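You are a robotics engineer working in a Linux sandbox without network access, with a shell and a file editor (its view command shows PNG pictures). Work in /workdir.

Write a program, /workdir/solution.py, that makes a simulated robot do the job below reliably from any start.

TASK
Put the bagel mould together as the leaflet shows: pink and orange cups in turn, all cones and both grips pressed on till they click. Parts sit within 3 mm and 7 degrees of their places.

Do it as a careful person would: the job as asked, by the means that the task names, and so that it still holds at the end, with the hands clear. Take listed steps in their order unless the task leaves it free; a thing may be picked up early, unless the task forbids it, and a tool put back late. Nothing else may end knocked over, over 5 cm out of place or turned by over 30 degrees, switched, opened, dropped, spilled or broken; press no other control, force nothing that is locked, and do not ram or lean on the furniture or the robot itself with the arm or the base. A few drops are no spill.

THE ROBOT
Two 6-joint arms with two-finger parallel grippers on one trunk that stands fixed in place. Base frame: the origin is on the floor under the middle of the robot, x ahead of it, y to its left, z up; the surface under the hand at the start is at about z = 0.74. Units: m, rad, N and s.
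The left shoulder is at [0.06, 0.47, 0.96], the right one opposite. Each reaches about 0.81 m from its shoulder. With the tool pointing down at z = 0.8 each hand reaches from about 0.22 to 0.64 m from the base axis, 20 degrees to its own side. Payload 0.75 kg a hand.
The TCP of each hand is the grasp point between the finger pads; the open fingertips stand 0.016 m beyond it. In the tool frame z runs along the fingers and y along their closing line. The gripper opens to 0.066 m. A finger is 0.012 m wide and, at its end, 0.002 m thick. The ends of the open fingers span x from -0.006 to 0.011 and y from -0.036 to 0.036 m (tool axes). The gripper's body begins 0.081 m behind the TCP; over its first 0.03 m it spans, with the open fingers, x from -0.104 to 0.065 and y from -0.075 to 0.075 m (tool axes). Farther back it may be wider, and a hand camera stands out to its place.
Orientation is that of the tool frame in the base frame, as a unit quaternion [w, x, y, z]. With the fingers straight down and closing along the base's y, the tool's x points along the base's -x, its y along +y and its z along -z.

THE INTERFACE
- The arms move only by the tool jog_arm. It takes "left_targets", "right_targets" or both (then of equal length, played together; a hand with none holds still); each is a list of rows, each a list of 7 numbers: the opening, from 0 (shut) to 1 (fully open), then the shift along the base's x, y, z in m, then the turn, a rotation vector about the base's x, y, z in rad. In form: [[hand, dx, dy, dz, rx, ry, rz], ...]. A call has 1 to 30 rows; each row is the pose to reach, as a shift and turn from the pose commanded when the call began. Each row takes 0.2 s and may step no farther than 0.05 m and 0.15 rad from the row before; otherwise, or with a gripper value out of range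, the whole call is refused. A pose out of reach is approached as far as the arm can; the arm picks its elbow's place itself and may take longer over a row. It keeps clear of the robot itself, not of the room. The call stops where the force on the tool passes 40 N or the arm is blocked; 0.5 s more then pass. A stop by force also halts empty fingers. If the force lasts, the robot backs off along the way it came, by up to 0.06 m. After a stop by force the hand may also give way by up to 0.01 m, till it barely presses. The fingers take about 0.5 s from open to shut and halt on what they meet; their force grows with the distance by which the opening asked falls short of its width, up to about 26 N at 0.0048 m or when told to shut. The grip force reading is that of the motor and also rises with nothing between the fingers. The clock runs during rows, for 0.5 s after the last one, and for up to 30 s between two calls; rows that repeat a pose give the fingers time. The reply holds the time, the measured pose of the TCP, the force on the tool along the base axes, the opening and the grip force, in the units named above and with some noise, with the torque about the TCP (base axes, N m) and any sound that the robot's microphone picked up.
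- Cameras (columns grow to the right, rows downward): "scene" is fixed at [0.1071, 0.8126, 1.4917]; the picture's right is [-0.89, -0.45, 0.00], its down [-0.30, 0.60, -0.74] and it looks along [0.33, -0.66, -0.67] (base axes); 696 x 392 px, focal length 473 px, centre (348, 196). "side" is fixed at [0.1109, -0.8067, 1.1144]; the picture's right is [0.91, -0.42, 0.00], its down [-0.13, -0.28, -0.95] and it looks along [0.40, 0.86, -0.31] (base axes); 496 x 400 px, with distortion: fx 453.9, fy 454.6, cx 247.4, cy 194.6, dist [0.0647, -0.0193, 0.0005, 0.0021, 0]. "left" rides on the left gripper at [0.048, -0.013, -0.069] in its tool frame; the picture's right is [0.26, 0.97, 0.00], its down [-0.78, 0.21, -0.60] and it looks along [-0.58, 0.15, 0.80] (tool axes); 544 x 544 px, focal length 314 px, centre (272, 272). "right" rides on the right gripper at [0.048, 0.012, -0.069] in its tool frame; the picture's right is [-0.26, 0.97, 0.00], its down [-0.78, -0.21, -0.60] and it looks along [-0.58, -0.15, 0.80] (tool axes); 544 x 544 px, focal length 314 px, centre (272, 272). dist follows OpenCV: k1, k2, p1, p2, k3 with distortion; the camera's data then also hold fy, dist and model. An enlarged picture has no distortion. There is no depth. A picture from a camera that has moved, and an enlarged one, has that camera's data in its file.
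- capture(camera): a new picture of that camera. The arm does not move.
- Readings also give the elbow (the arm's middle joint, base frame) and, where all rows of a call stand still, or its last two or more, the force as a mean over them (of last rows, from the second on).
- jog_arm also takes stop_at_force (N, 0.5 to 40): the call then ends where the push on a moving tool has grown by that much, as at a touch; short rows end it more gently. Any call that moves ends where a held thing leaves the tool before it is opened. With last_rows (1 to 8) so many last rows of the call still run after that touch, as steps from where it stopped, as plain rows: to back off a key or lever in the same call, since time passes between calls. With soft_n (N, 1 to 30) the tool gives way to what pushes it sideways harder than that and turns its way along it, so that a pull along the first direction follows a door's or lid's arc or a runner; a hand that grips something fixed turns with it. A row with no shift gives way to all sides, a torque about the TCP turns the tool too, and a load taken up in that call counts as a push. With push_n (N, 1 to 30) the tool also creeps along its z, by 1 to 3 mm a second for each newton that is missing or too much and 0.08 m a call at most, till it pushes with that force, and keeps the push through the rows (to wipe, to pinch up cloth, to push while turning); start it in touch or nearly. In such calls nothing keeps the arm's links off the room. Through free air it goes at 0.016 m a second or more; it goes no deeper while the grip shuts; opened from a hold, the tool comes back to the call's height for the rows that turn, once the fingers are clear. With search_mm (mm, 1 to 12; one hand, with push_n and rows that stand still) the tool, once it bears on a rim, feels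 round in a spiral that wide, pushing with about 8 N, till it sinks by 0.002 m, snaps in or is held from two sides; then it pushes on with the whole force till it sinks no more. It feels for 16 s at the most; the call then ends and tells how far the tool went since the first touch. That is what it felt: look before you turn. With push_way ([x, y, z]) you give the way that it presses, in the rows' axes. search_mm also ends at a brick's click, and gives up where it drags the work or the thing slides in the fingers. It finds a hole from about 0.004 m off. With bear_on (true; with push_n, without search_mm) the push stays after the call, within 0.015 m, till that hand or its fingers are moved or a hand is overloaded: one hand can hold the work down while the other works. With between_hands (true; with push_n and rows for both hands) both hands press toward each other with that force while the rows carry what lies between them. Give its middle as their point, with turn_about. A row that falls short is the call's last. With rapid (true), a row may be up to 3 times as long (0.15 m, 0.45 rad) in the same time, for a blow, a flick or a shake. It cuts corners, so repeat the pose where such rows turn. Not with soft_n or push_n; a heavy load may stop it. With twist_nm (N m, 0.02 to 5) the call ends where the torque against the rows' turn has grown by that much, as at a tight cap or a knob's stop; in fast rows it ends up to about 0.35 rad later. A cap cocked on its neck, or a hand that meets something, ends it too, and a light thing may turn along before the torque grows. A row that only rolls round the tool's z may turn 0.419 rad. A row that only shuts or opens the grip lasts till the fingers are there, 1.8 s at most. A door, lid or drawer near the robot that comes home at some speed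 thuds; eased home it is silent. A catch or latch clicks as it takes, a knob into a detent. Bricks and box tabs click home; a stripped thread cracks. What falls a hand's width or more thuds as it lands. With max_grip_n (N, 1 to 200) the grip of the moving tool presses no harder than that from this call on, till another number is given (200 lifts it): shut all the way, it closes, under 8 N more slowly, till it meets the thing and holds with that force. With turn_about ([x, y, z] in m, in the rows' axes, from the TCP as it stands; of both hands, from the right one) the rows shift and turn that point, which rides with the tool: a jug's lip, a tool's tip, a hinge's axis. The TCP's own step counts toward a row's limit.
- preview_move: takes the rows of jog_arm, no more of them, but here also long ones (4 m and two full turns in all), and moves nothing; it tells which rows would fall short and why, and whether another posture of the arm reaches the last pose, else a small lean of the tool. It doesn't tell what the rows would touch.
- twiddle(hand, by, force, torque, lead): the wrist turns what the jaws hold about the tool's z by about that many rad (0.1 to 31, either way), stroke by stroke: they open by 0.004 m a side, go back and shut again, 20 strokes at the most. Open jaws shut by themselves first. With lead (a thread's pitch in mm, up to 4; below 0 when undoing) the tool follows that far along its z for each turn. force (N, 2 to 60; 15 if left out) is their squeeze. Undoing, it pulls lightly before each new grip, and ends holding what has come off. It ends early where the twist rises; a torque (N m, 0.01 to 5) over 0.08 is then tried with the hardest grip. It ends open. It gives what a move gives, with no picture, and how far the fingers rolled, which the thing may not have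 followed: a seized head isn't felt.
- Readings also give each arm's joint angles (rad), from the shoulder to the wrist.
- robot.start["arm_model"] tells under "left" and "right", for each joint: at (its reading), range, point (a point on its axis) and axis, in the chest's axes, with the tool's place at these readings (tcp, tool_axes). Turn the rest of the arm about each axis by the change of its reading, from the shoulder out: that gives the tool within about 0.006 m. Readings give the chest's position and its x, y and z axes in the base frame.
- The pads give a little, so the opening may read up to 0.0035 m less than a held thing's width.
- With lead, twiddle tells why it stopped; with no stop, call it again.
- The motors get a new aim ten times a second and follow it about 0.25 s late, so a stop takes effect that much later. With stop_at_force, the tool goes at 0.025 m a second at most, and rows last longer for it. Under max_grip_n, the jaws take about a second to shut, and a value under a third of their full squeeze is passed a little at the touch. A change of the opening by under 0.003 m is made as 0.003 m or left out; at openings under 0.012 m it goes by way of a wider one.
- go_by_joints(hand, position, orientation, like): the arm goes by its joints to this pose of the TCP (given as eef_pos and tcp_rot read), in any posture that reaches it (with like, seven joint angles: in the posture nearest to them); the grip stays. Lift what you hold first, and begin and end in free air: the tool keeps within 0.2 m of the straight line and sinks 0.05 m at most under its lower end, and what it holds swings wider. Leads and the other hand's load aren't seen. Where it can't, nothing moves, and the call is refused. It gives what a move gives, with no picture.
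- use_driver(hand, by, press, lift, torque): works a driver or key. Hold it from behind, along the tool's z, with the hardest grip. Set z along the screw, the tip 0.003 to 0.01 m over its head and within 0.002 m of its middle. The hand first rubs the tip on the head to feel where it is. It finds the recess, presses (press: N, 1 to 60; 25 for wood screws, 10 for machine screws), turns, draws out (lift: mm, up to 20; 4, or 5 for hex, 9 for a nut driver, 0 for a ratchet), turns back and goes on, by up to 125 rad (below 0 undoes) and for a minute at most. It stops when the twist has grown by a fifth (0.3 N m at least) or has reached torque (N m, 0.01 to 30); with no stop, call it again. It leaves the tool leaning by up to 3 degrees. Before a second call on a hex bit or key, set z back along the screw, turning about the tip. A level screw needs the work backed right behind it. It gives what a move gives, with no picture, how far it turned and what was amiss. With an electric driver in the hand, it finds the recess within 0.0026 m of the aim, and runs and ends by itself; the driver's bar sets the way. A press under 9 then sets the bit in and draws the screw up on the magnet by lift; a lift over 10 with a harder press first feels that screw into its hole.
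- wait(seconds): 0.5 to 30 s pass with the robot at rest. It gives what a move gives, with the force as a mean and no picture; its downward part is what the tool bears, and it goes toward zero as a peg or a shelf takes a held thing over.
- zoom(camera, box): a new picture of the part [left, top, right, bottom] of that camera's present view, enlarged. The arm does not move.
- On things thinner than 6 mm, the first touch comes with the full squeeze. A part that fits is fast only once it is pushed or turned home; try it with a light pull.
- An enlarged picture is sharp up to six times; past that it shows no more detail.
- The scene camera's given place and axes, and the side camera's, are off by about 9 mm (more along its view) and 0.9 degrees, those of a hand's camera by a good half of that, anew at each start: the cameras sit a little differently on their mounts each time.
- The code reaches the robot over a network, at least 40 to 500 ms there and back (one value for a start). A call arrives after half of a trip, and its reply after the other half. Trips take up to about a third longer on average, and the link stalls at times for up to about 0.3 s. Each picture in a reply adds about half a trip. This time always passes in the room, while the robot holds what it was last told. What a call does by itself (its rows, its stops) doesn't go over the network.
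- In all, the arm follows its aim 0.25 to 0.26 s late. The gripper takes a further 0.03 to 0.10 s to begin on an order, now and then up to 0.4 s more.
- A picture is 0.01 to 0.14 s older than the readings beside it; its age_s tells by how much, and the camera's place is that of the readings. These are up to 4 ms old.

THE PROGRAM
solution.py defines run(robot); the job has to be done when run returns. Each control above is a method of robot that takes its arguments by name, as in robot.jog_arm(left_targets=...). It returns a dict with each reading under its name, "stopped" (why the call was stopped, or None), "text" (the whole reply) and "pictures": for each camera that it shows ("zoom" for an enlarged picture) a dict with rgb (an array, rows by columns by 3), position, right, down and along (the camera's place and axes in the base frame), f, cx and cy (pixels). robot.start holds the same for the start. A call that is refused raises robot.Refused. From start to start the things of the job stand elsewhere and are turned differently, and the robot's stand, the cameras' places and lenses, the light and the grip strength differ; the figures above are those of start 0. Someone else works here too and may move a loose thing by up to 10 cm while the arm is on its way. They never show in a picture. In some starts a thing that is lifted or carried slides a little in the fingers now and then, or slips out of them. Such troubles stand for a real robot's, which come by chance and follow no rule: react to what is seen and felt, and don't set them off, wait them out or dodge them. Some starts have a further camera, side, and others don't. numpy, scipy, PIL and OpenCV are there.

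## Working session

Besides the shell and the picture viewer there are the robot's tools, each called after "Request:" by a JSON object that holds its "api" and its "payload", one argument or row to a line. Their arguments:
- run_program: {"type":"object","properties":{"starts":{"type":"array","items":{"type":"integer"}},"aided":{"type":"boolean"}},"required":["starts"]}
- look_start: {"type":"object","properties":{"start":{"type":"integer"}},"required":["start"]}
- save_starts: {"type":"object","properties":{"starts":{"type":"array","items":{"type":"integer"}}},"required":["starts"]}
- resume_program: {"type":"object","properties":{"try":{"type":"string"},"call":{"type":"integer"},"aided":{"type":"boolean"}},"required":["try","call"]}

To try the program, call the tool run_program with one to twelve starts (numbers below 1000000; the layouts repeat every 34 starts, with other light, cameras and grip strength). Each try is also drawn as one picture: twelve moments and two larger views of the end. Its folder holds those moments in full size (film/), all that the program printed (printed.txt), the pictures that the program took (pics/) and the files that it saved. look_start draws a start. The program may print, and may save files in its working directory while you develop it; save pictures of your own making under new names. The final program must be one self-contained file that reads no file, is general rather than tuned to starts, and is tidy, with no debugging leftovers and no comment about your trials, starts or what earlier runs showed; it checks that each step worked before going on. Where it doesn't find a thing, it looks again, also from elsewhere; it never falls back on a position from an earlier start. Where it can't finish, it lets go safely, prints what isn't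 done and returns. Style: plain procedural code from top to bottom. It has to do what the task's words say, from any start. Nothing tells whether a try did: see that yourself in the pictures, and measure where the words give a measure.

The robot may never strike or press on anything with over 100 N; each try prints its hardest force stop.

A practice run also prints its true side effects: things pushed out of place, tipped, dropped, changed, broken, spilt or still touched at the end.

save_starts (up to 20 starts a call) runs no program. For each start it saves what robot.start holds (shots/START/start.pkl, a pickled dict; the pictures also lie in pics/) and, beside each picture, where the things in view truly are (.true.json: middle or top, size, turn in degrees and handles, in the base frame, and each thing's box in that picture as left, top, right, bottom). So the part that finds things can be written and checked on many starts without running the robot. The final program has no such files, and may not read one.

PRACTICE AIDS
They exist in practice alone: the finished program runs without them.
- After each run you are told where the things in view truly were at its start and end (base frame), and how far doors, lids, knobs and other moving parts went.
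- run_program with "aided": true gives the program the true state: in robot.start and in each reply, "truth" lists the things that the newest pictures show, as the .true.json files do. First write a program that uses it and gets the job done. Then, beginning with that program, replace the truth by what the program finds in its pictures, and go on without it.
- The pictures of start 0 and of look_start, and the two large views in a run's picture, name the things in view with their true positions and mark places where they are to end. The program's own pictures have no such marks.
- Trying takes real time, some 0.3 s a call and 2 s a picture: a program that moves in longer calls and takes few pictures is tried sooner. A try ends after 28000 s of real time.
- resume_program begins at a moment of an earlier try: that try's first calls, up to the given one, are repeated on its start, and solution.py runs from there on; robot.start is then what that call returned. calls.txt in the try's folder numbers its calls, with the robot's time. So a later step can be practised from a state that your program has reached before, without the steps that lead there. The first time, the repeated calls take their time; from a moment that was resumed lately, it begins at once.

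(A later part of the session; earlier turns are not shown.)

Request:
{"api": "run_program", "payload": {
  "starts": [0,2,7,10,13,15,24,28,31,32,33,20]
}}

```text
start 0: the program ran to its end; ended at 1152 s after 648 calls; force stops 0; side effects: none; picture: runs/011_start0/film.png
truly, at the start (base frame, m): mould frame middle [0.58, 0.071, 0.753], turned -98.0 degrees; pink ring cup middle [0.322, 0.358, 0.754], turned -102.0 degrees; orange ring cup middle [0.727, 0.446, 0.754], turned 180.0 degrees; pink ring cup middle [0.482, 0.409, 0.754], turned 108.0 degrees; orange ring cup middle [0.611, 0.548, 0.754], turned -124.0 degrees; pink ring cup middle [0.43, 0.316, 0.754], turned 93.0 degrees; orange ring cup middle [0.389, 0.161, 0.754], turned -56.0 degrees; centre cone middle [0.594, -0.199, 0.748], turned 176.0 degrees; centre cone middle [0.437, -0.007, 0.748], turned -77.0 degrees; centre cone middle [0.418, -0.389, 0.748], turned -95.0 degrees; centre cone middle [0.564, -0.294, 0.748], turned 112.0 degrees; centre cone middle [0.533, -0.139, 0.748], turned -27.0 degrees; centre cone middle [0.592, -0.13, 0.748], turned -12.0 degrees; end grip middle [0.36, 0.008, 0.748], turned -5.0 degrees; end grip middle [0.703, -0.28, 0.748], turned 70.0 degrees
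truly, at the end (base frame, m): mould frame middle [0.547, 0.078, 0.753], turned -97.0 degrees; pink ring cup middle [0.495, 0.0, 0.757], turned -55.0 degrees; orange ring cup middle [0.506, 0.084, 0.757], turned 163.0 degrees; pink ring cup middle [0.516, 0.166, 0.757], turned 98.0 degrees; orange ring cup middle [0.599, 0.156, 0.757], turned -142.0 degrees; pink ring cup middle [0.589, 0.072, 0.757], turned -147.0 degrees; orange ring cup middle [0.578, -0.01, 0.757], turned -110.0 degrees; centre cone middle [0.589, 0.072, 0.765], turned -10.0 degrees; centre cone middle [0.599, 0.156, 0.765], turned -173.0 degrees; centre cone middle [0.516, 0.166, 0.765], turned -139.0 degrees; centre cone middle [0.578, -0.01, 0.765], turned 5.0 degrees; centre cone middle [0.506, 0.084, 0.765], turned 149.0 degrees; centre cone middle [0.495, 0.0, 0.765], turned 55.0 degrees; end grip middle [0.53, -0.069, 0.765], turned -97.0 degrees; end grip middle [0.565, 0.225, 0.765], turned 83.0 degrees
The mould is complete.
real 1406 in calls 1340 calls 648 cpu 52

start 2: the program ran to its end; ended at 1093 s after 626 calls; force stops 0; side effects: none; picture: runs/011_start2/film.png
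truly, at the start (base frame, m): mould frame middle [0.545, 0.062, 0.753], turned 91.0 degrees; pink ring cup middle [0.386, 0.097, 0.754], turned 112.0 degrees; orange ring cup middle [0.478, 0.387, 0.754], turned -173.0 degrees; pink ring cup middle [0.504, 0.284, 0.754], turned -78.0 degrees; orange ring cup middle [0.385, 0.291, 0.754], turned -164.0 degrees; pink ring cup middle [0.67, 0.453, 0.754], turned 83.0 degrees; orange ring cup middle [0.336, 0.389, 0.754], turned 172.0 degrees; centre cone middle [0.343, -0.262, 0.748], turned -108.0 degrees; centre cone middle [0.605, -0.252, 0.748], turned -172.0 degrees; centre cone middle [0.299, -0.166, 0.748], turned -32.0 degrees; centre cone middle [0.352, -0.01, 0.748], turned -118.0 degrees; centre cone middle [0.489, -0.228, 0.748], turned -117.0 degrees; centre cone middle [0.362, -0.085, 0.748], turned 114.0 degrees; end grip middle [0.431, -0.141, 0.748], turned -55.0 degrees; end grip middle [0.685, -0.172, 0.748], turned -103.0 degrees
truly, at the end (base frame, m): mould frame middle [0.546, 0.063, 0.753], turned 92.0 degrees; pink ring cup middle [0.501, 0.146, 0.757], turned 121.0 degrees; orange ring cup middle [0.589, -0.021, 0.757], turned 88.0 degrees; pink ring cup middle [0.588, 0.063, 0.757], turned -147.0 degrees; orange ring cup middle [0.585, 0.147, 0.757], turned 128.0 degrees; pink ring cup middle [0.507, -0.022, 0.757], turned 16.0 degrees; orange ring cup middle [0.503, 0.062, 0.757], turned 83.0 degrees; centre cone middle [0.507, -0.022, 0.765], turned 79.0 degrees; centre cone middle [0.503, 0.062, 0.765], turned -141.0 degrees; centre cone middle [0.585, 0.147, 0.765], turned 159.0 degrees; centre cone middle [0.501, 0.146, 0.765], turned -148.0 degrees; centre cone middle [0.589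, -0.021, 0.765], turned 63.0 degrees; centre cone middle [0.588, 0.063, 0.765], turned 12.0 degrees; end grip middle [0.55, -0.085, 0.765], turned 91.0 degrees; end grip middle [0.541, 0.211, 0.765], turned -90.0 degrees
The mould is complete.
real 1291 in calls 1232 calls 626 cpu 50

start 7: the program ran to its end; ended at 1110 s after 639 calls; force stops 0; side effects: none; picture: runs/011_start7/film.png
truly, at the start (base frame, m): mould frame middle [0.529, 0.092, 0.753], turned -91.0 degrees; pink ring cup middle [0.337, 0.227, 0.754], turned -129.0 degrees; orange ring cup middle [0.483, 0.304, 0.754], turned -175.0 degrees; pink ring cup middle [0.663, 0.446, 0.754], turned -95.0 degrees; orange ring cup middle [0.338, 0.083, 0.754], turned -113.0 degrees; pink ring cup middle [0.301, 0.438, 0.754], turned -57.0 degrees; orange ring cup middle [0.551, 0.418, 0.754], turned -145.0 degrees; centre cone middle [0.68, -0.185, 0.748], turned 44.0 degrees; centre cone middle [0.523, -0.11, 0.748], turned -118.0 degrees; centre cone middle [0.34, -0.278, 0.748], turned 91.0 degrees; centre cone middle [0.337, -0.144, 0.748], turned -136.0 degrees; centre cone middle [0.336, -0.041, 0.748], turned -126.0 degrees; centre cone middle [0.43, -0.239, 0.748], turned -174.0 degrees; end grip middle [0.54, -0.228, 0.748], turned 42.0 degrees; end grip middle [0.666, -0.3, 0.748], turned 20.0 degrees; leaflet middle [0.789, 0.105, 0.873], turned -96.0 degrees
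truly, at the end (base frame, m): mould frame middle [0.528, 0.092, 0.753], turned -91.0 degrees; pink ring cup middle [0.484, 0.008, 0.757], turned -110.0 degrees; orange ring cup middle [0.485, 0.093, 0.757], turned -168.0 degrees; pink ring cup middle [0.487, 0.177, 0.757], turned -142.0 degrees; orange ring cup middle [0.571, 0.175, 0.757], turned -70.0 degrees; pink ring cup middle [0.57, 0.092, 0.757], turned 5.0 degrees; orange ring cup middle [0.568, 0.008, 0.757], turned -142.0 degrees; centre cone middle [0.484, 0.008, 0.765], turned 50.0 degrees; centre cone middle [0.571, 0.175, 0.765], turned -74.0 degrees; centre cone middle [0.568, 0.008, 0.765], turned -23.0 degrees; centre cone middle [0.485, 0.093, 0.765], turned -6.0 degrees; centre cone middle [0.487, 0.177, 0.765], turned 35.0 degrees; centre cone middle [0.57, 0.092, 0.765], turned -64.0 degrees; end grip middle [0.53, 0.24, 0.765], turned 89.0 degrees; end grip middle [0.525, -0.056, 0.765], turned 90.0 degrees
The mould is complete.
real 1357 in calls 1284 calls 639 cpu 65

start 10: the program ran to its end; ended at 1108 s after 669 calls; force stops 0; side effects: none; picture: runs/011_start10/film.png
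truly, at the start (base frame, m): mould frame middle [0.585, -0.05, 0.753], turned -92.0 degrees; pink ring cup middle [0.37, 0.19, 0.754], turned 46.0 degrees; orange ring cup middle [0.642, 0.192, 0.754], turned -34.0 degrees; pink ring cup middle [0.599, 0.41, 0.754], turned -11.0 degrees; orange ring cup middle [0.512, 0.189, 0.754], turned 3.0 degrees; pink ring cup middle [0.41, 0.295, 0.754], turned 32.0 degrees; orange ring cup middle [0.412, 0.03, 0.754], turned -178.0 degrees; centre cone middle [0.43, -0.301, 0.748], turned 167.0 degrees; centre cone middle [0.447, -0.105, 0.748], turned -23.0 degrees; centre cone middle [0.439, -0.182, 0.748], turned -73.0 degrees; centre cone middle [0.555, -0.414, 0.748], turned 45.0 degrees; centre cone middle [0.706, -0.393, 0.748], turned 104.0 degrees; centre cone middle [0.341, -0.079, 0.748], turned 129.0 degrees; end grip middle [0.604, -0.323, 0.748], turned -3.0 degrees; end grip middle [0.64, -0.504, 0.748], turned -78.0 degrees
truly, at the end (base frame, m): mould frame middle [0.563, -0.05, 0.753], turned -81.0 degrees; pink ring cup middle [0.605, -0.043, 0.757], turned 27.0 degrees; orange ring cup middle [0.522, -0.056, 0.757], turned -37.0 degrees; pink ring cup middle [0.508, 0.027, 0.757], turned -30.0 degrees; orange ring cup middle [0.593, 0.039, 0.757], turned 89.0 degrees; pink ring cup middle [0.533, -0.14, 0.757], turned 73.0 degrees; orange ring cup middle [0.617, -0.126, 0.757], turned -93.0 degrees; centre cone middle [0.617, -0.126, 0.765], turned -4.0 degrees; centre cone middle [0.593, 0.039, 0.765], turned -151.0 degrees; centre cone middle [0.605, -0.043, 0.765], turned 65.0 degrees; centre cone middle [0.522, -0.056, 0.765], turned -20.0 degrees; centre cone middle [0.533, -0.14, 0.765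], turned -36.0 degrees; centre cone middle [0.508, 0.027, 0.765], turned -27.0 degrees; end grip middle [0.585, -0.196, 0.765], turned -82.0 degrees; end grip middle [0.541, 0.096, 0.765], turned 99.0 degrees
The mould is complete.
real 1278 in calls 1199 calls 669 cpu 67

start 13: the program ran to its end; ended at 1328 s after 765 calls; force stops 0; side effects: none; picture: runs/011_start13/film.png
truly, at the start (base frame, m): mould frame middle [0.502, -0.003, 0.753], turned 100.0 degrees; pink ring cup middle [0.292, 0.241, 0.754], turned -168.0 degrees; orange ring cup middle [0.494, 0.258, 0.754], turned 170.0 degrees; pink ring cup middle [0.483, 0.346, 0.754], turned -177.0 degrees; orange ring cup middle [0.605, 0.299, 0.754], turned 62.0 degrees; pink ring cup middle [0.399, 0.532, 0.754], turned -46.0 degrees; orange ring cup middle [0.639, 0.414, 0.754], turned -141.0 degrees; centre cone middle [0.408, -0.314, 0.748], turned -58.0 degrees; centre cone middle [0.311, -0.001, 0.748], turned -142.0 degrees; centre cone middle [0.41, -0.434, 0.748], turned -132.0 degrees; centre cone middle [0.322, 0.083, 0.748], turned 44.0 degrees; centre cone middle [0.298, -0.235, 0.748], turned 143.0 degrees; centre cone middle [0.696, -0.2, 0.748], turned -21.0 degrees; end grip middle [0.292, -0.345, 0.748], turned 174.0 degrees; end grip middle [0.567, -0.291, 0.748], turned 17.0 degrees
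truly, at the end (base frame, m): mould frame middle [0.504, -0.007, 0.753], turned 99.0 degrees; pink ring cup middle [0.45, 0.071, 0.757], turned -64.0 degrees; orange ring cup middle [0.557, -0.083, 0.757], turned 32.0 degrees; pink ring cup middle [0.545, 0.001, 0.757], turned 110.0 degrees; orange ring cup middle [0.533, 0.082, 0.757], turned -12.0 degrees; pink ring cup middle [0.474, -0.096, 0.757], turned -157.0 degrees; orange ring cup middle [0.463, -0.013, 0.757], turned 160.0 degrees; centre cone middle [0.533, 0.082, 0.765], turned -110.0 degrees; centre cone middle [0.463, -0.013, 0.765], turned -31.0 degrees; centre cone middle [0.474, -0.096, 0.765], turned 150.0 degrees; centre cone middle [0.545, 0.001, 0.765], turned -119.0 degrees; centre cone middle [0.45, 0.071, 0.765], turned -24.0 degrees; centre cone middle [0.557, -0.083, 0.765], turned 73.0 degrees; end grip middle [0.482, 0.14, 0.765], turned -81.0 degrees; end grip middle [0.526, -0.153, 0.765], turned 99.0 degrees
The mould is complete.
real 1484 in calls 1417 calls 765 cpu 61

start 15: the program ran to its end; ended at 937 s after 627 calls; force stops 0; side effects: none; picture: runs/011_start15/film.png
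truly, at the start (base frame, m): mould frame middle [0.483, 0.129, 0.753], turned 93.0 degrees; pink ring cup middle [0.311, 0.048, 0.754], turned -146.0 degrees; orange ring cup middle [0.492, 0.503, 0.754], turned -65.0 degrees; pink ring cup middle [0.315, 0.335, 0.754], turned -165.0 degrees; orange ring cup middle [0.502, 0.358, 0.754], turned -100.0 degrees; pink ring cup middle [0.668, 0.287, 0.754], turned -179.0 degrees; orange ring cup middle [0.406, 0.378, 0.754], turned -90.0 degrees; centre cone middle [0.549, -0.103, 0.748], turned 128.0 degrees; centre cone middle [0.391, -0.115, 0.748], turned 150.0 degrees; centre cone middle [0.593, -0.161, 0.748], turned -52.0 degrees; centre cone middle [0.498, -0.326, 0.748], turned 76.0 degrees; centre cone middle [0.618, -0.274, 0.748], turned 14.0 degrees; centre cone middle [0.336, -0.368, 0.748], turned 136.0 degrees; end grip middle [0.321, -0.212, 0.748], turned 136.0 degrees; end grip middle [0.421, -0.229, 0.748], turned -6.0 degrees; leaflet middle [0.763, -0.003, 0.873], turned -86.0 degrees
truly, at the end (base frame, m): mould frame middle [0.481, 0.133, 0.753], turned 93.0 degrees; pink ring cup middle [0.444, 0.046, 0.757], turned -114.0 degrees; orange ring cup middle [0.518, 0.219, 0.757], turned -111.0 degrees; pink ring cup middle [0.522, 0.135, 0.757], turned -100.0 degrees; orange ring cup middle [0.527, 0.051, 0.757], turned -102.0 degrees; pink ring cup middle [0.434, 0.214, 0.757], turned 139.0 degrees; orange ring cup middle [0.44, 0.13, 0.757], turned -91.0 degrees; centre cone middle [0.44, 0.13, 0.765], turned -38.0 degrees; centre cone middle [0.527, 0.051, 0.765], turned -167.0 degrees; centre cone middle [0.434, 0.214, 0.765], turned -110.0 degrees; centre cone middle [0.522, 0.135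, 0.765], turned -90.0 degrees; centre cone middle [0.444, 0.046, 0.765], turned -22.0 degrees; centre cone middle [0.518, 0.219, 0.765], turned -38.0 degrees; end grip middle [0.489, -0.015, 0.765], turned -87.0 degrees; end grip middle [0.472, 0.28, 0.765], turned 92.0 degrees; pumpkin seed jar middle [0.455, -0.83, 0.778], turned -80.0 degrees
The mould is complete.
real 1183 in calls 1104 calls 627 cpu 62

start 24: the program ran to its end; ended at 1150 s after 616 calls; force stops 0; side effects: none; picture: runs/011_start24/film.png
truly, at the start (base frame, m): mould frame middle [0.507, -0.018, 0.753], turned -86.0 degrees; pink ring cup middle [0.478, 0.43, 0.754], turned 116.0 degrees; orange ring cup middle [0.312, 0.186, 0.754], turned 106.0 degrees; pink ring cup middle [0.443, 0.283, 0.754], turned 22.0 degrees; orange ring cup middle [0.353, 0.423, 0.754], turned 56.0 degrees; pink ring cup middle [0.56, 0.241, 0.754], turned -145.0 degrees; orange ring cup middle [0.326, 0.086, 0.754], turned -150.0 degrees; centre cone middle [0.405, -0.414, 0.748], turned 112.0 degrees; centre cone middle [0.387, -0.352, 0.748], turned -158.0 degrees; centre cone middle [0.362, -0.187, 0.748], turned -39.0 degrees; centre cone middle [0.643, -0.059, 0.748], turned -72.0 degrees; centre cone middle [0.476, -0.335, 0.748], turned -63.0 degrees; centre cone middle [0.419, -0.257, 0.748], turned -119.0 degrees; end grip middle [0.427, -0.518, 0.748], turned 41.0 degrees; end grip middle [0.527, -0.254, 0.748], turned 89.0 degrees
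truly, at the end (base frame, m): mould frame middle [0.501, -0.019, 0.753], turned -86.0 degrees; pink ring cup middle [0.542, -0.017, 0.757], turned 6.0 degrees; orange ring cup middle [0.537, 0.069, 0.757], turned 168.0 degrees; pink ring cup middle [0.453, 0.063, 0.757], turned -51.0 degrees; orange ring cup middle [0.458, -0.022, 0.757], turned 97.0 degrees; pink ring cup middle [0.463, -0.106, 0.757], turned 68.0 degrees; orange ring cup middle [0.548, -0.1, 0.757], turned 170.0 degrees; centre cone middle [0.463, -0.106, 0.765], turned -30.0 degrees; centre cone middle [0.458, -0.022, 0.765], turned -44.0 degrees; centre cone middle [0.542, -0.017, 0.765], turned 9.0 degrees; centre cone middle [0.643, -0.059, 0.748], turned -72.0 degrees; centre cone middle [0.537, 0.069, 0.765], turned 48.0 degrees; centre cone middle [0.548, -0.1, 0.765], turned 131.0 degrees; end grip middle [0.491, 0.129, 0.765], turned 93.0 degrees; end grip middle [0.51, -0.166, 0.765], turned 94.0 degrees
Not done: these seats are empty: cone
real 1398 in calls 1337 calls 616 cpu 56

start 28: the program ran to its end; ended at 1171 s after 759 calls; force stops 0; side effects: none; picture: runs/011_start28/film.png
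truly, at the start (base frame, m): mould frame middle [0.514, -0.017, 0.753], turned -179.0 degrees; pink ring cup middle [0.502, 0.343, 0.754], turned 154.0 degrees; orange ring cup middle [0.62, 0.2, 0.754], turned -109.0 degrees; pink ring cup middle [0.427, 0.512, 0.754], turned 7.0 degrees; orange ring cup middle [0.458, 0.228, 0.754], turned -93.0 degrees; pink ring cup middle [0.713, 0.42, 0.754], turned 120.0 degrees; orange ring cup middle [0.377, 0.349, 0.754], turned -106.0 degrees; centre cone middle [0.364, -0.23, 0.748], turned -5.0 degrees; centre cone middle [0.381, -0.366, 0.748], turned 91.0 degrees; centre cone middle [0.338, -0.306, 0.748], turned 6.0 degrees; centre cone middle [0.565, -0.176, 0.748], turned 45.0 degrees; centre cone middle [0.566, -0.422, 0.748], turned 2.0 degrees; centre cone middle [0.647, -0.147, 0.748], turned 91.0 degrees; end grip middle [0.384, -0.163, 0.748], turned 111.0 degrees; end grip middle [0.421, -0.293, 0.748], turned -68.0 degrees
truly, at the end (base frame, m): mould frame middle [0.48, 0.017, 0.753], turned -151.0 degrees; pink ring cup middle [0.501, -0.02, 0.757], turned -70.0 degrees; orange ring cup middle [0.427, -0.061, 0.757], turned -137.0 degrees; pink ring cup middle [0.533, 0.094, 0.757], turned 44.0 degrees; orange ring cup middle [0.574, 0.02, 0.757], turned -42.0 degrees; pink ring cup middle [0.387, 0.013, 0.757], turned 37.0 degrees; orange ring cup middle [0.46, 0.053, 0.757], turned -101.0 degrees; centre cone middle [0.574, 0.02, 0.765], turned -69.0 degrees; centre cone middle [0.501, -0.02, 0.765], turned 2.0 degrees; centre cone middle [0.533, 0.094, 0.765], turned -61.0 degrees; centre cone middle [0.427, -0.061, 0.765], turned -42.0 degrees; centre cone middle [0.46, 0.053, 0.765], turned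 -14.0 degrees; centre cone middle [0.387, 0.013, 0.765], turned -35.0 degrees; end grip middle [0.351, -0.055, 0.765], turned 28.0 degrees; end grip middle [0.61, 0.089, 0.765], turned 29.0 degrees
The mould is complete.
real 1437 in calls 1364 calls 759 cpu 60

start 31: the program ran to its end; ended at 1049 s after 636 calls; force stops 0; side effects: none; picture: runs/011_start31/film.png
truly, at the start (base frame, m): mould frame middle [0.501, -0.043, 0.753], turned 76.0 degrees; pink ring cup middle [0.371, 0.207, 0.754], turned -64.0 degrees; orange ring cup middle [0.679, 0.234, 0.754], turned 177.0 degrees; pink ring cup middle [0.582, 0.191, 0.754], turned 112.0 degrees; orange ring cup middle [0.496, 0.472, 0.754], turned -35.0 degrees; pink ring cup middle [0.57, 0.31, 0.754], turned -90.0 degrees; orange ring cup middle [0.358, 0.337, 0.754], turned 131.0 degrees; centre cone middle [0.58, -0.271, 0.748], turned 118.0 degrees; centre cone middle [0.691, -0.135, 0.748], turned 131.0 degrees; centre cone middle [0.387, -0.27, 0.748], turned -16.0 degrees; centre cone middle [0.462, -0.349, 0.748], turned 106.0 degrees; centre cone middle [0.505, -0.366, 0.748], turned -94.0 degrees; centre cone middle [0.461, -0.29, 0.748], turned 158.0 degrees; end grip middle [0.379, -0.344, 0.748], turned -141.0 degrees; end grip middle [0.508, -0.443, 0.748], turned -96.0 degrees
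truly, at the end (base frame, m): mould frame middle [0.5, -0.044, 0.753], turned 77.0 degrees; pink ring cup middle [0.541, -0.054, 0.757], turned 10.0 degrees; orange ring cup middle [0.522, -0.136, 0.757], turned 86.0 degrees; pink ring cup middle [0.441, -0.116, 0.757], turned 102.0 degrees; orange ring cup middle [0.561, 0.027, 0.757], turned -27.0 degrees; pink ring cup middle [0.479, 0.047, 0.757], turned -125.0 degrees; orange ring cup middle [0.459, -0.035, 0.757], turned -172.0 degrees; centre cone middle [0.561, 0.027, 0.765], turned 20.0 degrees; centre cone middle [0.441, -0.116, 0.765], turned -19.0 degrees; centre cone middle [0.522, -0.136, 0.765], turned 161.0 degrees; centre cone middle [0.479, 0.047, 0.765], turned -7.0 degrees; centre cone middle [0.459, -0.035, 0.765], turned -96.0 degrees; centre cone middle [0.541, -0.054, 0.765], turned -14.0 degrees; end grip middle [0.534, 0.1, 0.765], turned -103.0 degrees; end grip middle [0.466, -0.188, 0.765], turned -103.0 degrees
The mould is complete.
real 1324 in calls 1273 calls 636 cpu 42

start 32: the program ran to its end; ended at 922 s after 645 calls; force stops 0; side effects: none; picture: runs/011_start32/film.png
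truly, at the start (base frame, m): mould frame middle [0.411, 0.033, 0.753], turned -178.0 degrees; pink ring cup middle [0.526, 0.198, 0.754], turned 163.0 degrees; orange ring cup middle [0.464, 0.301, 0.754], turned -89.0 degrees; pink ring cup middle [0.55, 0.439, 0.754], turned -112.0 degrees; orange ring cup middle [0.63, 0.165, 0.754], turned 11.0 degrees; pink ring cup middle [0.345, 0.498, 0.754], turned 61.0 degrees; orange ring cup middle [0.329, 0.191, 0.754], turned 43.0 degrees; centre cone middle [0.394, -0.295, 0.748], turned 150.0 degrees; centre cone middle [0.545, -0.282, 0.748], turned 117.0 degrees; centre cone middle [0.324, -0.416, 0.748], turned 137.0 degrees; centre cone middle [0.611, -0.389, 0.748], turned 90.0 degrees; centre cone middle [0.471, -0.333, 0.748], turned 58.0 degrees; centre cone middle [0.317, -0.287, 0.748], turned -30.0 degrees; end grip middle [0.412, -0.186, 0.748], turned 121.0 degrees; end grip middle [0.506, -0.222, 0.748], turned -115.0 degrees
truly, at the end (base frame, m): mould frame middle [0.422, 0.033, 0.753], turned -165.0 degrees; pink ring cup middle [0.433, -0.007, 0.757], turned 96.0 degrees; orange ring cup middle [0.412, 0.074, 0.757], turned -133.0 degrees; pink ring cup middle [0.493, 0.095, 0.757], turned 153.0 degrees; orange ring cup middle [0.351, -0.029, 0.757], turned -29.0 degrees; pink ring cup middle [0.33, 0.053, 0.757], turned 6.0 degrees; orange ring cup middle [0.514, 0.014, 0.757], turned -51.0 degrees; centre cone middle [0.412, 0.074, 0.765], turned -25.0 degrees; centre cone middle [0.514, 0.014, 0.765], turned 9.0 degrees; centre cone middle [0.33, 0.053, 0.765], turned 120.0 degrees; centre cone middle [0.351, -0.029, 0.765], turned -43.0 degrees; centre cone middle [0.433, -0.007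, 0.765], turned -59.0 degrees; centre cone middle [0.493, 0.095, 0.765], turned -25.0 degrees; end grip middle [0.565, 0.071, 0.765], turned -165.0 degrees; end grip middle [0.279, -0.004, 0.765], turned -166.0 degrees
The mould is complete.
real 1258 in calls 1207 calls 645 cpu 43

start 33: the program ran to its end; ended at 1095 s after 618 calls; force stops 0; side effects: none; picture: runs/011_start33/film.png
truly, at the start (base frame, m): mould frame middle [0.495, 0.03, 0.753], turned -90.0 degrees; pink ring cup middle [0.316, 0.212, 0.754], turned -80.0 degrees; orange ring cup middle [0.493, 0.261, 0.754], turned 4.0 degrees; pink ring cup middle [0.342, 0.063, 0.754], turned -154.0 degrees; orange ring cup middle [0.581, 0.284, 0.754], turned -4.0 degrees; pink ring cup middle [0.441, 0.364, 0.754], turned -129.0 degrees; orange ring cup middle [0.338, 0.353, 0.754], turned -22.0 degrees; centre cone middle [0.476, -0.181, 0.748], turned -87.0 degrees; centre cone middle [0.339, -0.132, 0.748], turned 39.0 degrees; centre cone middle [0.282, -0.238, 0.748], turned 152.0 degrees; centre cone middle [0.634, 0.053, 0.748], turned 108.0 degrees; centre cone middle [0.375, -0.304, 0.748], turned -166.0 degrees; centre cone middle [0.543, -0.366, 0.748], turned -13.0 degrees; end grip middle [0.595, -0.182, 0.748], turned -83.0 degrees; end grip middle [0.407, -0.389, 0.748], turned -115.0 degrees
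truly, at the end (base frame, m): mould frame middle [0.494, 0.031, 0.753], turned -90.0 degrees; pink ring cup middle [0.454, 0.116, 0.757], turned -44.0 degrees; orange ring cup middle [0.536, -0.054, 0.757], turned 93.0 degrees; pink ring cup middle [0.451, -0.052, 0.757], turned 179.0 degrees; orange ring cup middle [0.537, 0.114, 0.757], turned -29.0 degrees; pink ring cup middle [0.537, 0.031, 0.757], turned 77.0 degrees; orange ring cup middle [0.452, 0.033, 0.757], turned -134.0 degrees; centre cone middle [0.537, 0.031, 0.765], turned 19.0 degrees; centre cone middle [0.451, -0.052, 0.765], turned 1.0 degrees; centre cone middle [0.454, 0.116, 0.765], turned -42.0 degrees; centre cone middle [0.536, -0.054, 0.765], turned -150.0 degrees; centre cone middle [0.537, 0.114, 0.765], turned -3.0 degrees; centre cone middle [0.452, 0.033, 0.765], turned 11.0 degrees; end grip middle [0.495, 0.179, 0.765], turned 89.0 degrees; end grip middle [0.493, -0.117, 0.765], turned 89.0 degrees
The mould is complete.
real 1320 in calls 1243 calls 618 cpu 61

start 20: the program ran to its end; ended at 967 s after 664 calls; force stops 0; side effects: none; picture: runs/011_start20/film.png
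truly, at the start (base frame, m): mould frame middle [0.463, -0.067, 0.753], turned 89.0 degrees; pink ring cup middle [0.494, 0.152, 0.754], turned -121.0 degrees; orange ring cup middle [0.342, 0.153, 0.754], turned 5.0 degrees; pink ring cup middle [0.685, 0.356, 0.754], turned 90.0 degrees; orange ring cup middle [0.412, 0.298, 0.754], turned -30.0 degrees; pink ring cup middle [0.386, 0.412, 0.754], turned 157.0 degrees; orange ring cup middle [0.54, 0.257, 0.754], turned -79.0 degrees; centre cone middle [0.263, -0.023, 0.748], turned 49.0 degrees; centre cone middle [0.507, -0.311, 0.748], turned -106.0 degrees; centre cone middle [0.452, -0.37, 0.748], turned 53.0 degrees; centre cone middle [0.357, -0.472, 0.748], turned 111.0 degrees; centre cone middle [0.445, -0.286, 0.748], turned -44.0 degrees; centre cone middle [0.301, -0.35, 0.748], turned 63.0 degrees; end grip middle [0.34, -0.299, 0.748], turned -87.0 degrees; end grip middle [0.3, -0.226, 0.748], turned 12.0 degrees
truly, at the end (base frame, m): mould frame middle [0.462, -0.067, 0.753], turned 89.0 degrees; pink ring cup middle [0.423, 0.017, 0.757], turned -140.0 degrees; orange ring cup middle [0.503, -0.152, 0.757], turned 19.0 degrees; pink ring cup middle [0.419, -0.151, 0.757], turned 174.0 degrees; orange ring cup middle [0.506, 0.015, 0.757], turned -125.0 degrees; pink ring cup middle [0.505, -0.068, 0.757], turned -164.0 degrees; orange ring cup middle [0.42, -0.066, 0.757], turned -39.0 degrees; centre cone middle [0.506, 0.015, 0.765], turned -102.0 degrees; centre cone middle [0.505, -0.068, 0.765], turned 114.0 degrees; centre cone middle [0.42, -0.066, 0.765], turned -31.0 degrees; centre cone middle [0.419, -0.151, 0.765], turned -68.0 degrees; centre cone middle [0.503, -0.152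, 0.765], turned 141.0 degrees; centre cone middle [0.423, 0.017, 0.765], turned -5.0 degrees; end grip middle [0.46, -0.215, 0.765], turned -91.0 degrees; end grip middle [0.465, 0.081, 0.765], turned -91.0 degrees
The mould is complete.
real 1261 in calls 1210 calls 664 cpu 46
```

```bash
cd /workdir; ls; ls dev runs | head -120; wc -l dev/p*.py
```

```text
dev
pics
runs
shots
solution.py
start0
v
dev:
a3.py
a4.py
a5.py
a6.py
a7.py
an1.py
an2.py
bak
base.py
build.sh
c7.pkl
c7.py
cal.pkl
cal2.pkl
devtools.py
e1.py
e2.py
e3.py
e4.py
e5.py
efit.py
ev.py
f0.py
f1.py
f2.py
f3.py
f4.py
f5.py
feas.py
feas2.py
ffit.py
fing.pkl
g1.py
g10.py
g2.py
g3.py
g4.py
g5.py
g6.py
g7.py
g8.py
g9.py
guard.py
h1.py
h10.py
h2.py
h3.py
h4.py
h5.py
h6.py
h7.py
h8.py
h9.py
kin.py
lab.py
mock.py
mont.py
notes.py
old_p1.py
p1_arm.py
p2_see.py
p3_find.py
p4_plan.py
p5_job.py
replay.py
sim.py
subset.py
t1.py
t2.py
t3.py
t4.py
t5.py
t6.py
util.py

runs:
003_start0
004_start0
005_start12
005_start24
005_start6
006_start0
006_start12
006_start27
006_start6
007_start0
007_start10
007_start12
007_start14
007_start18
007_start25
007_start27
007_start3
007_start30
007_start6
008_start12
008_start3
009_start12
009_start18
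009_start27
009_start3
009_start30
009_start6
010_start12
010_start18
010_start27
010_start30
010_start6
011_start0
011_start10
011_start13
011_start15
011_start2
011_start20
011_start24
011_start28
011_start31
011_start32
011_start33
  250 dev/p1_arm.py
  371 dev/p2_see.py
  212 dev/p3_find.py
  428 dev/p4_plan.py
  446 dev/p5_job.py
 1707 total
```

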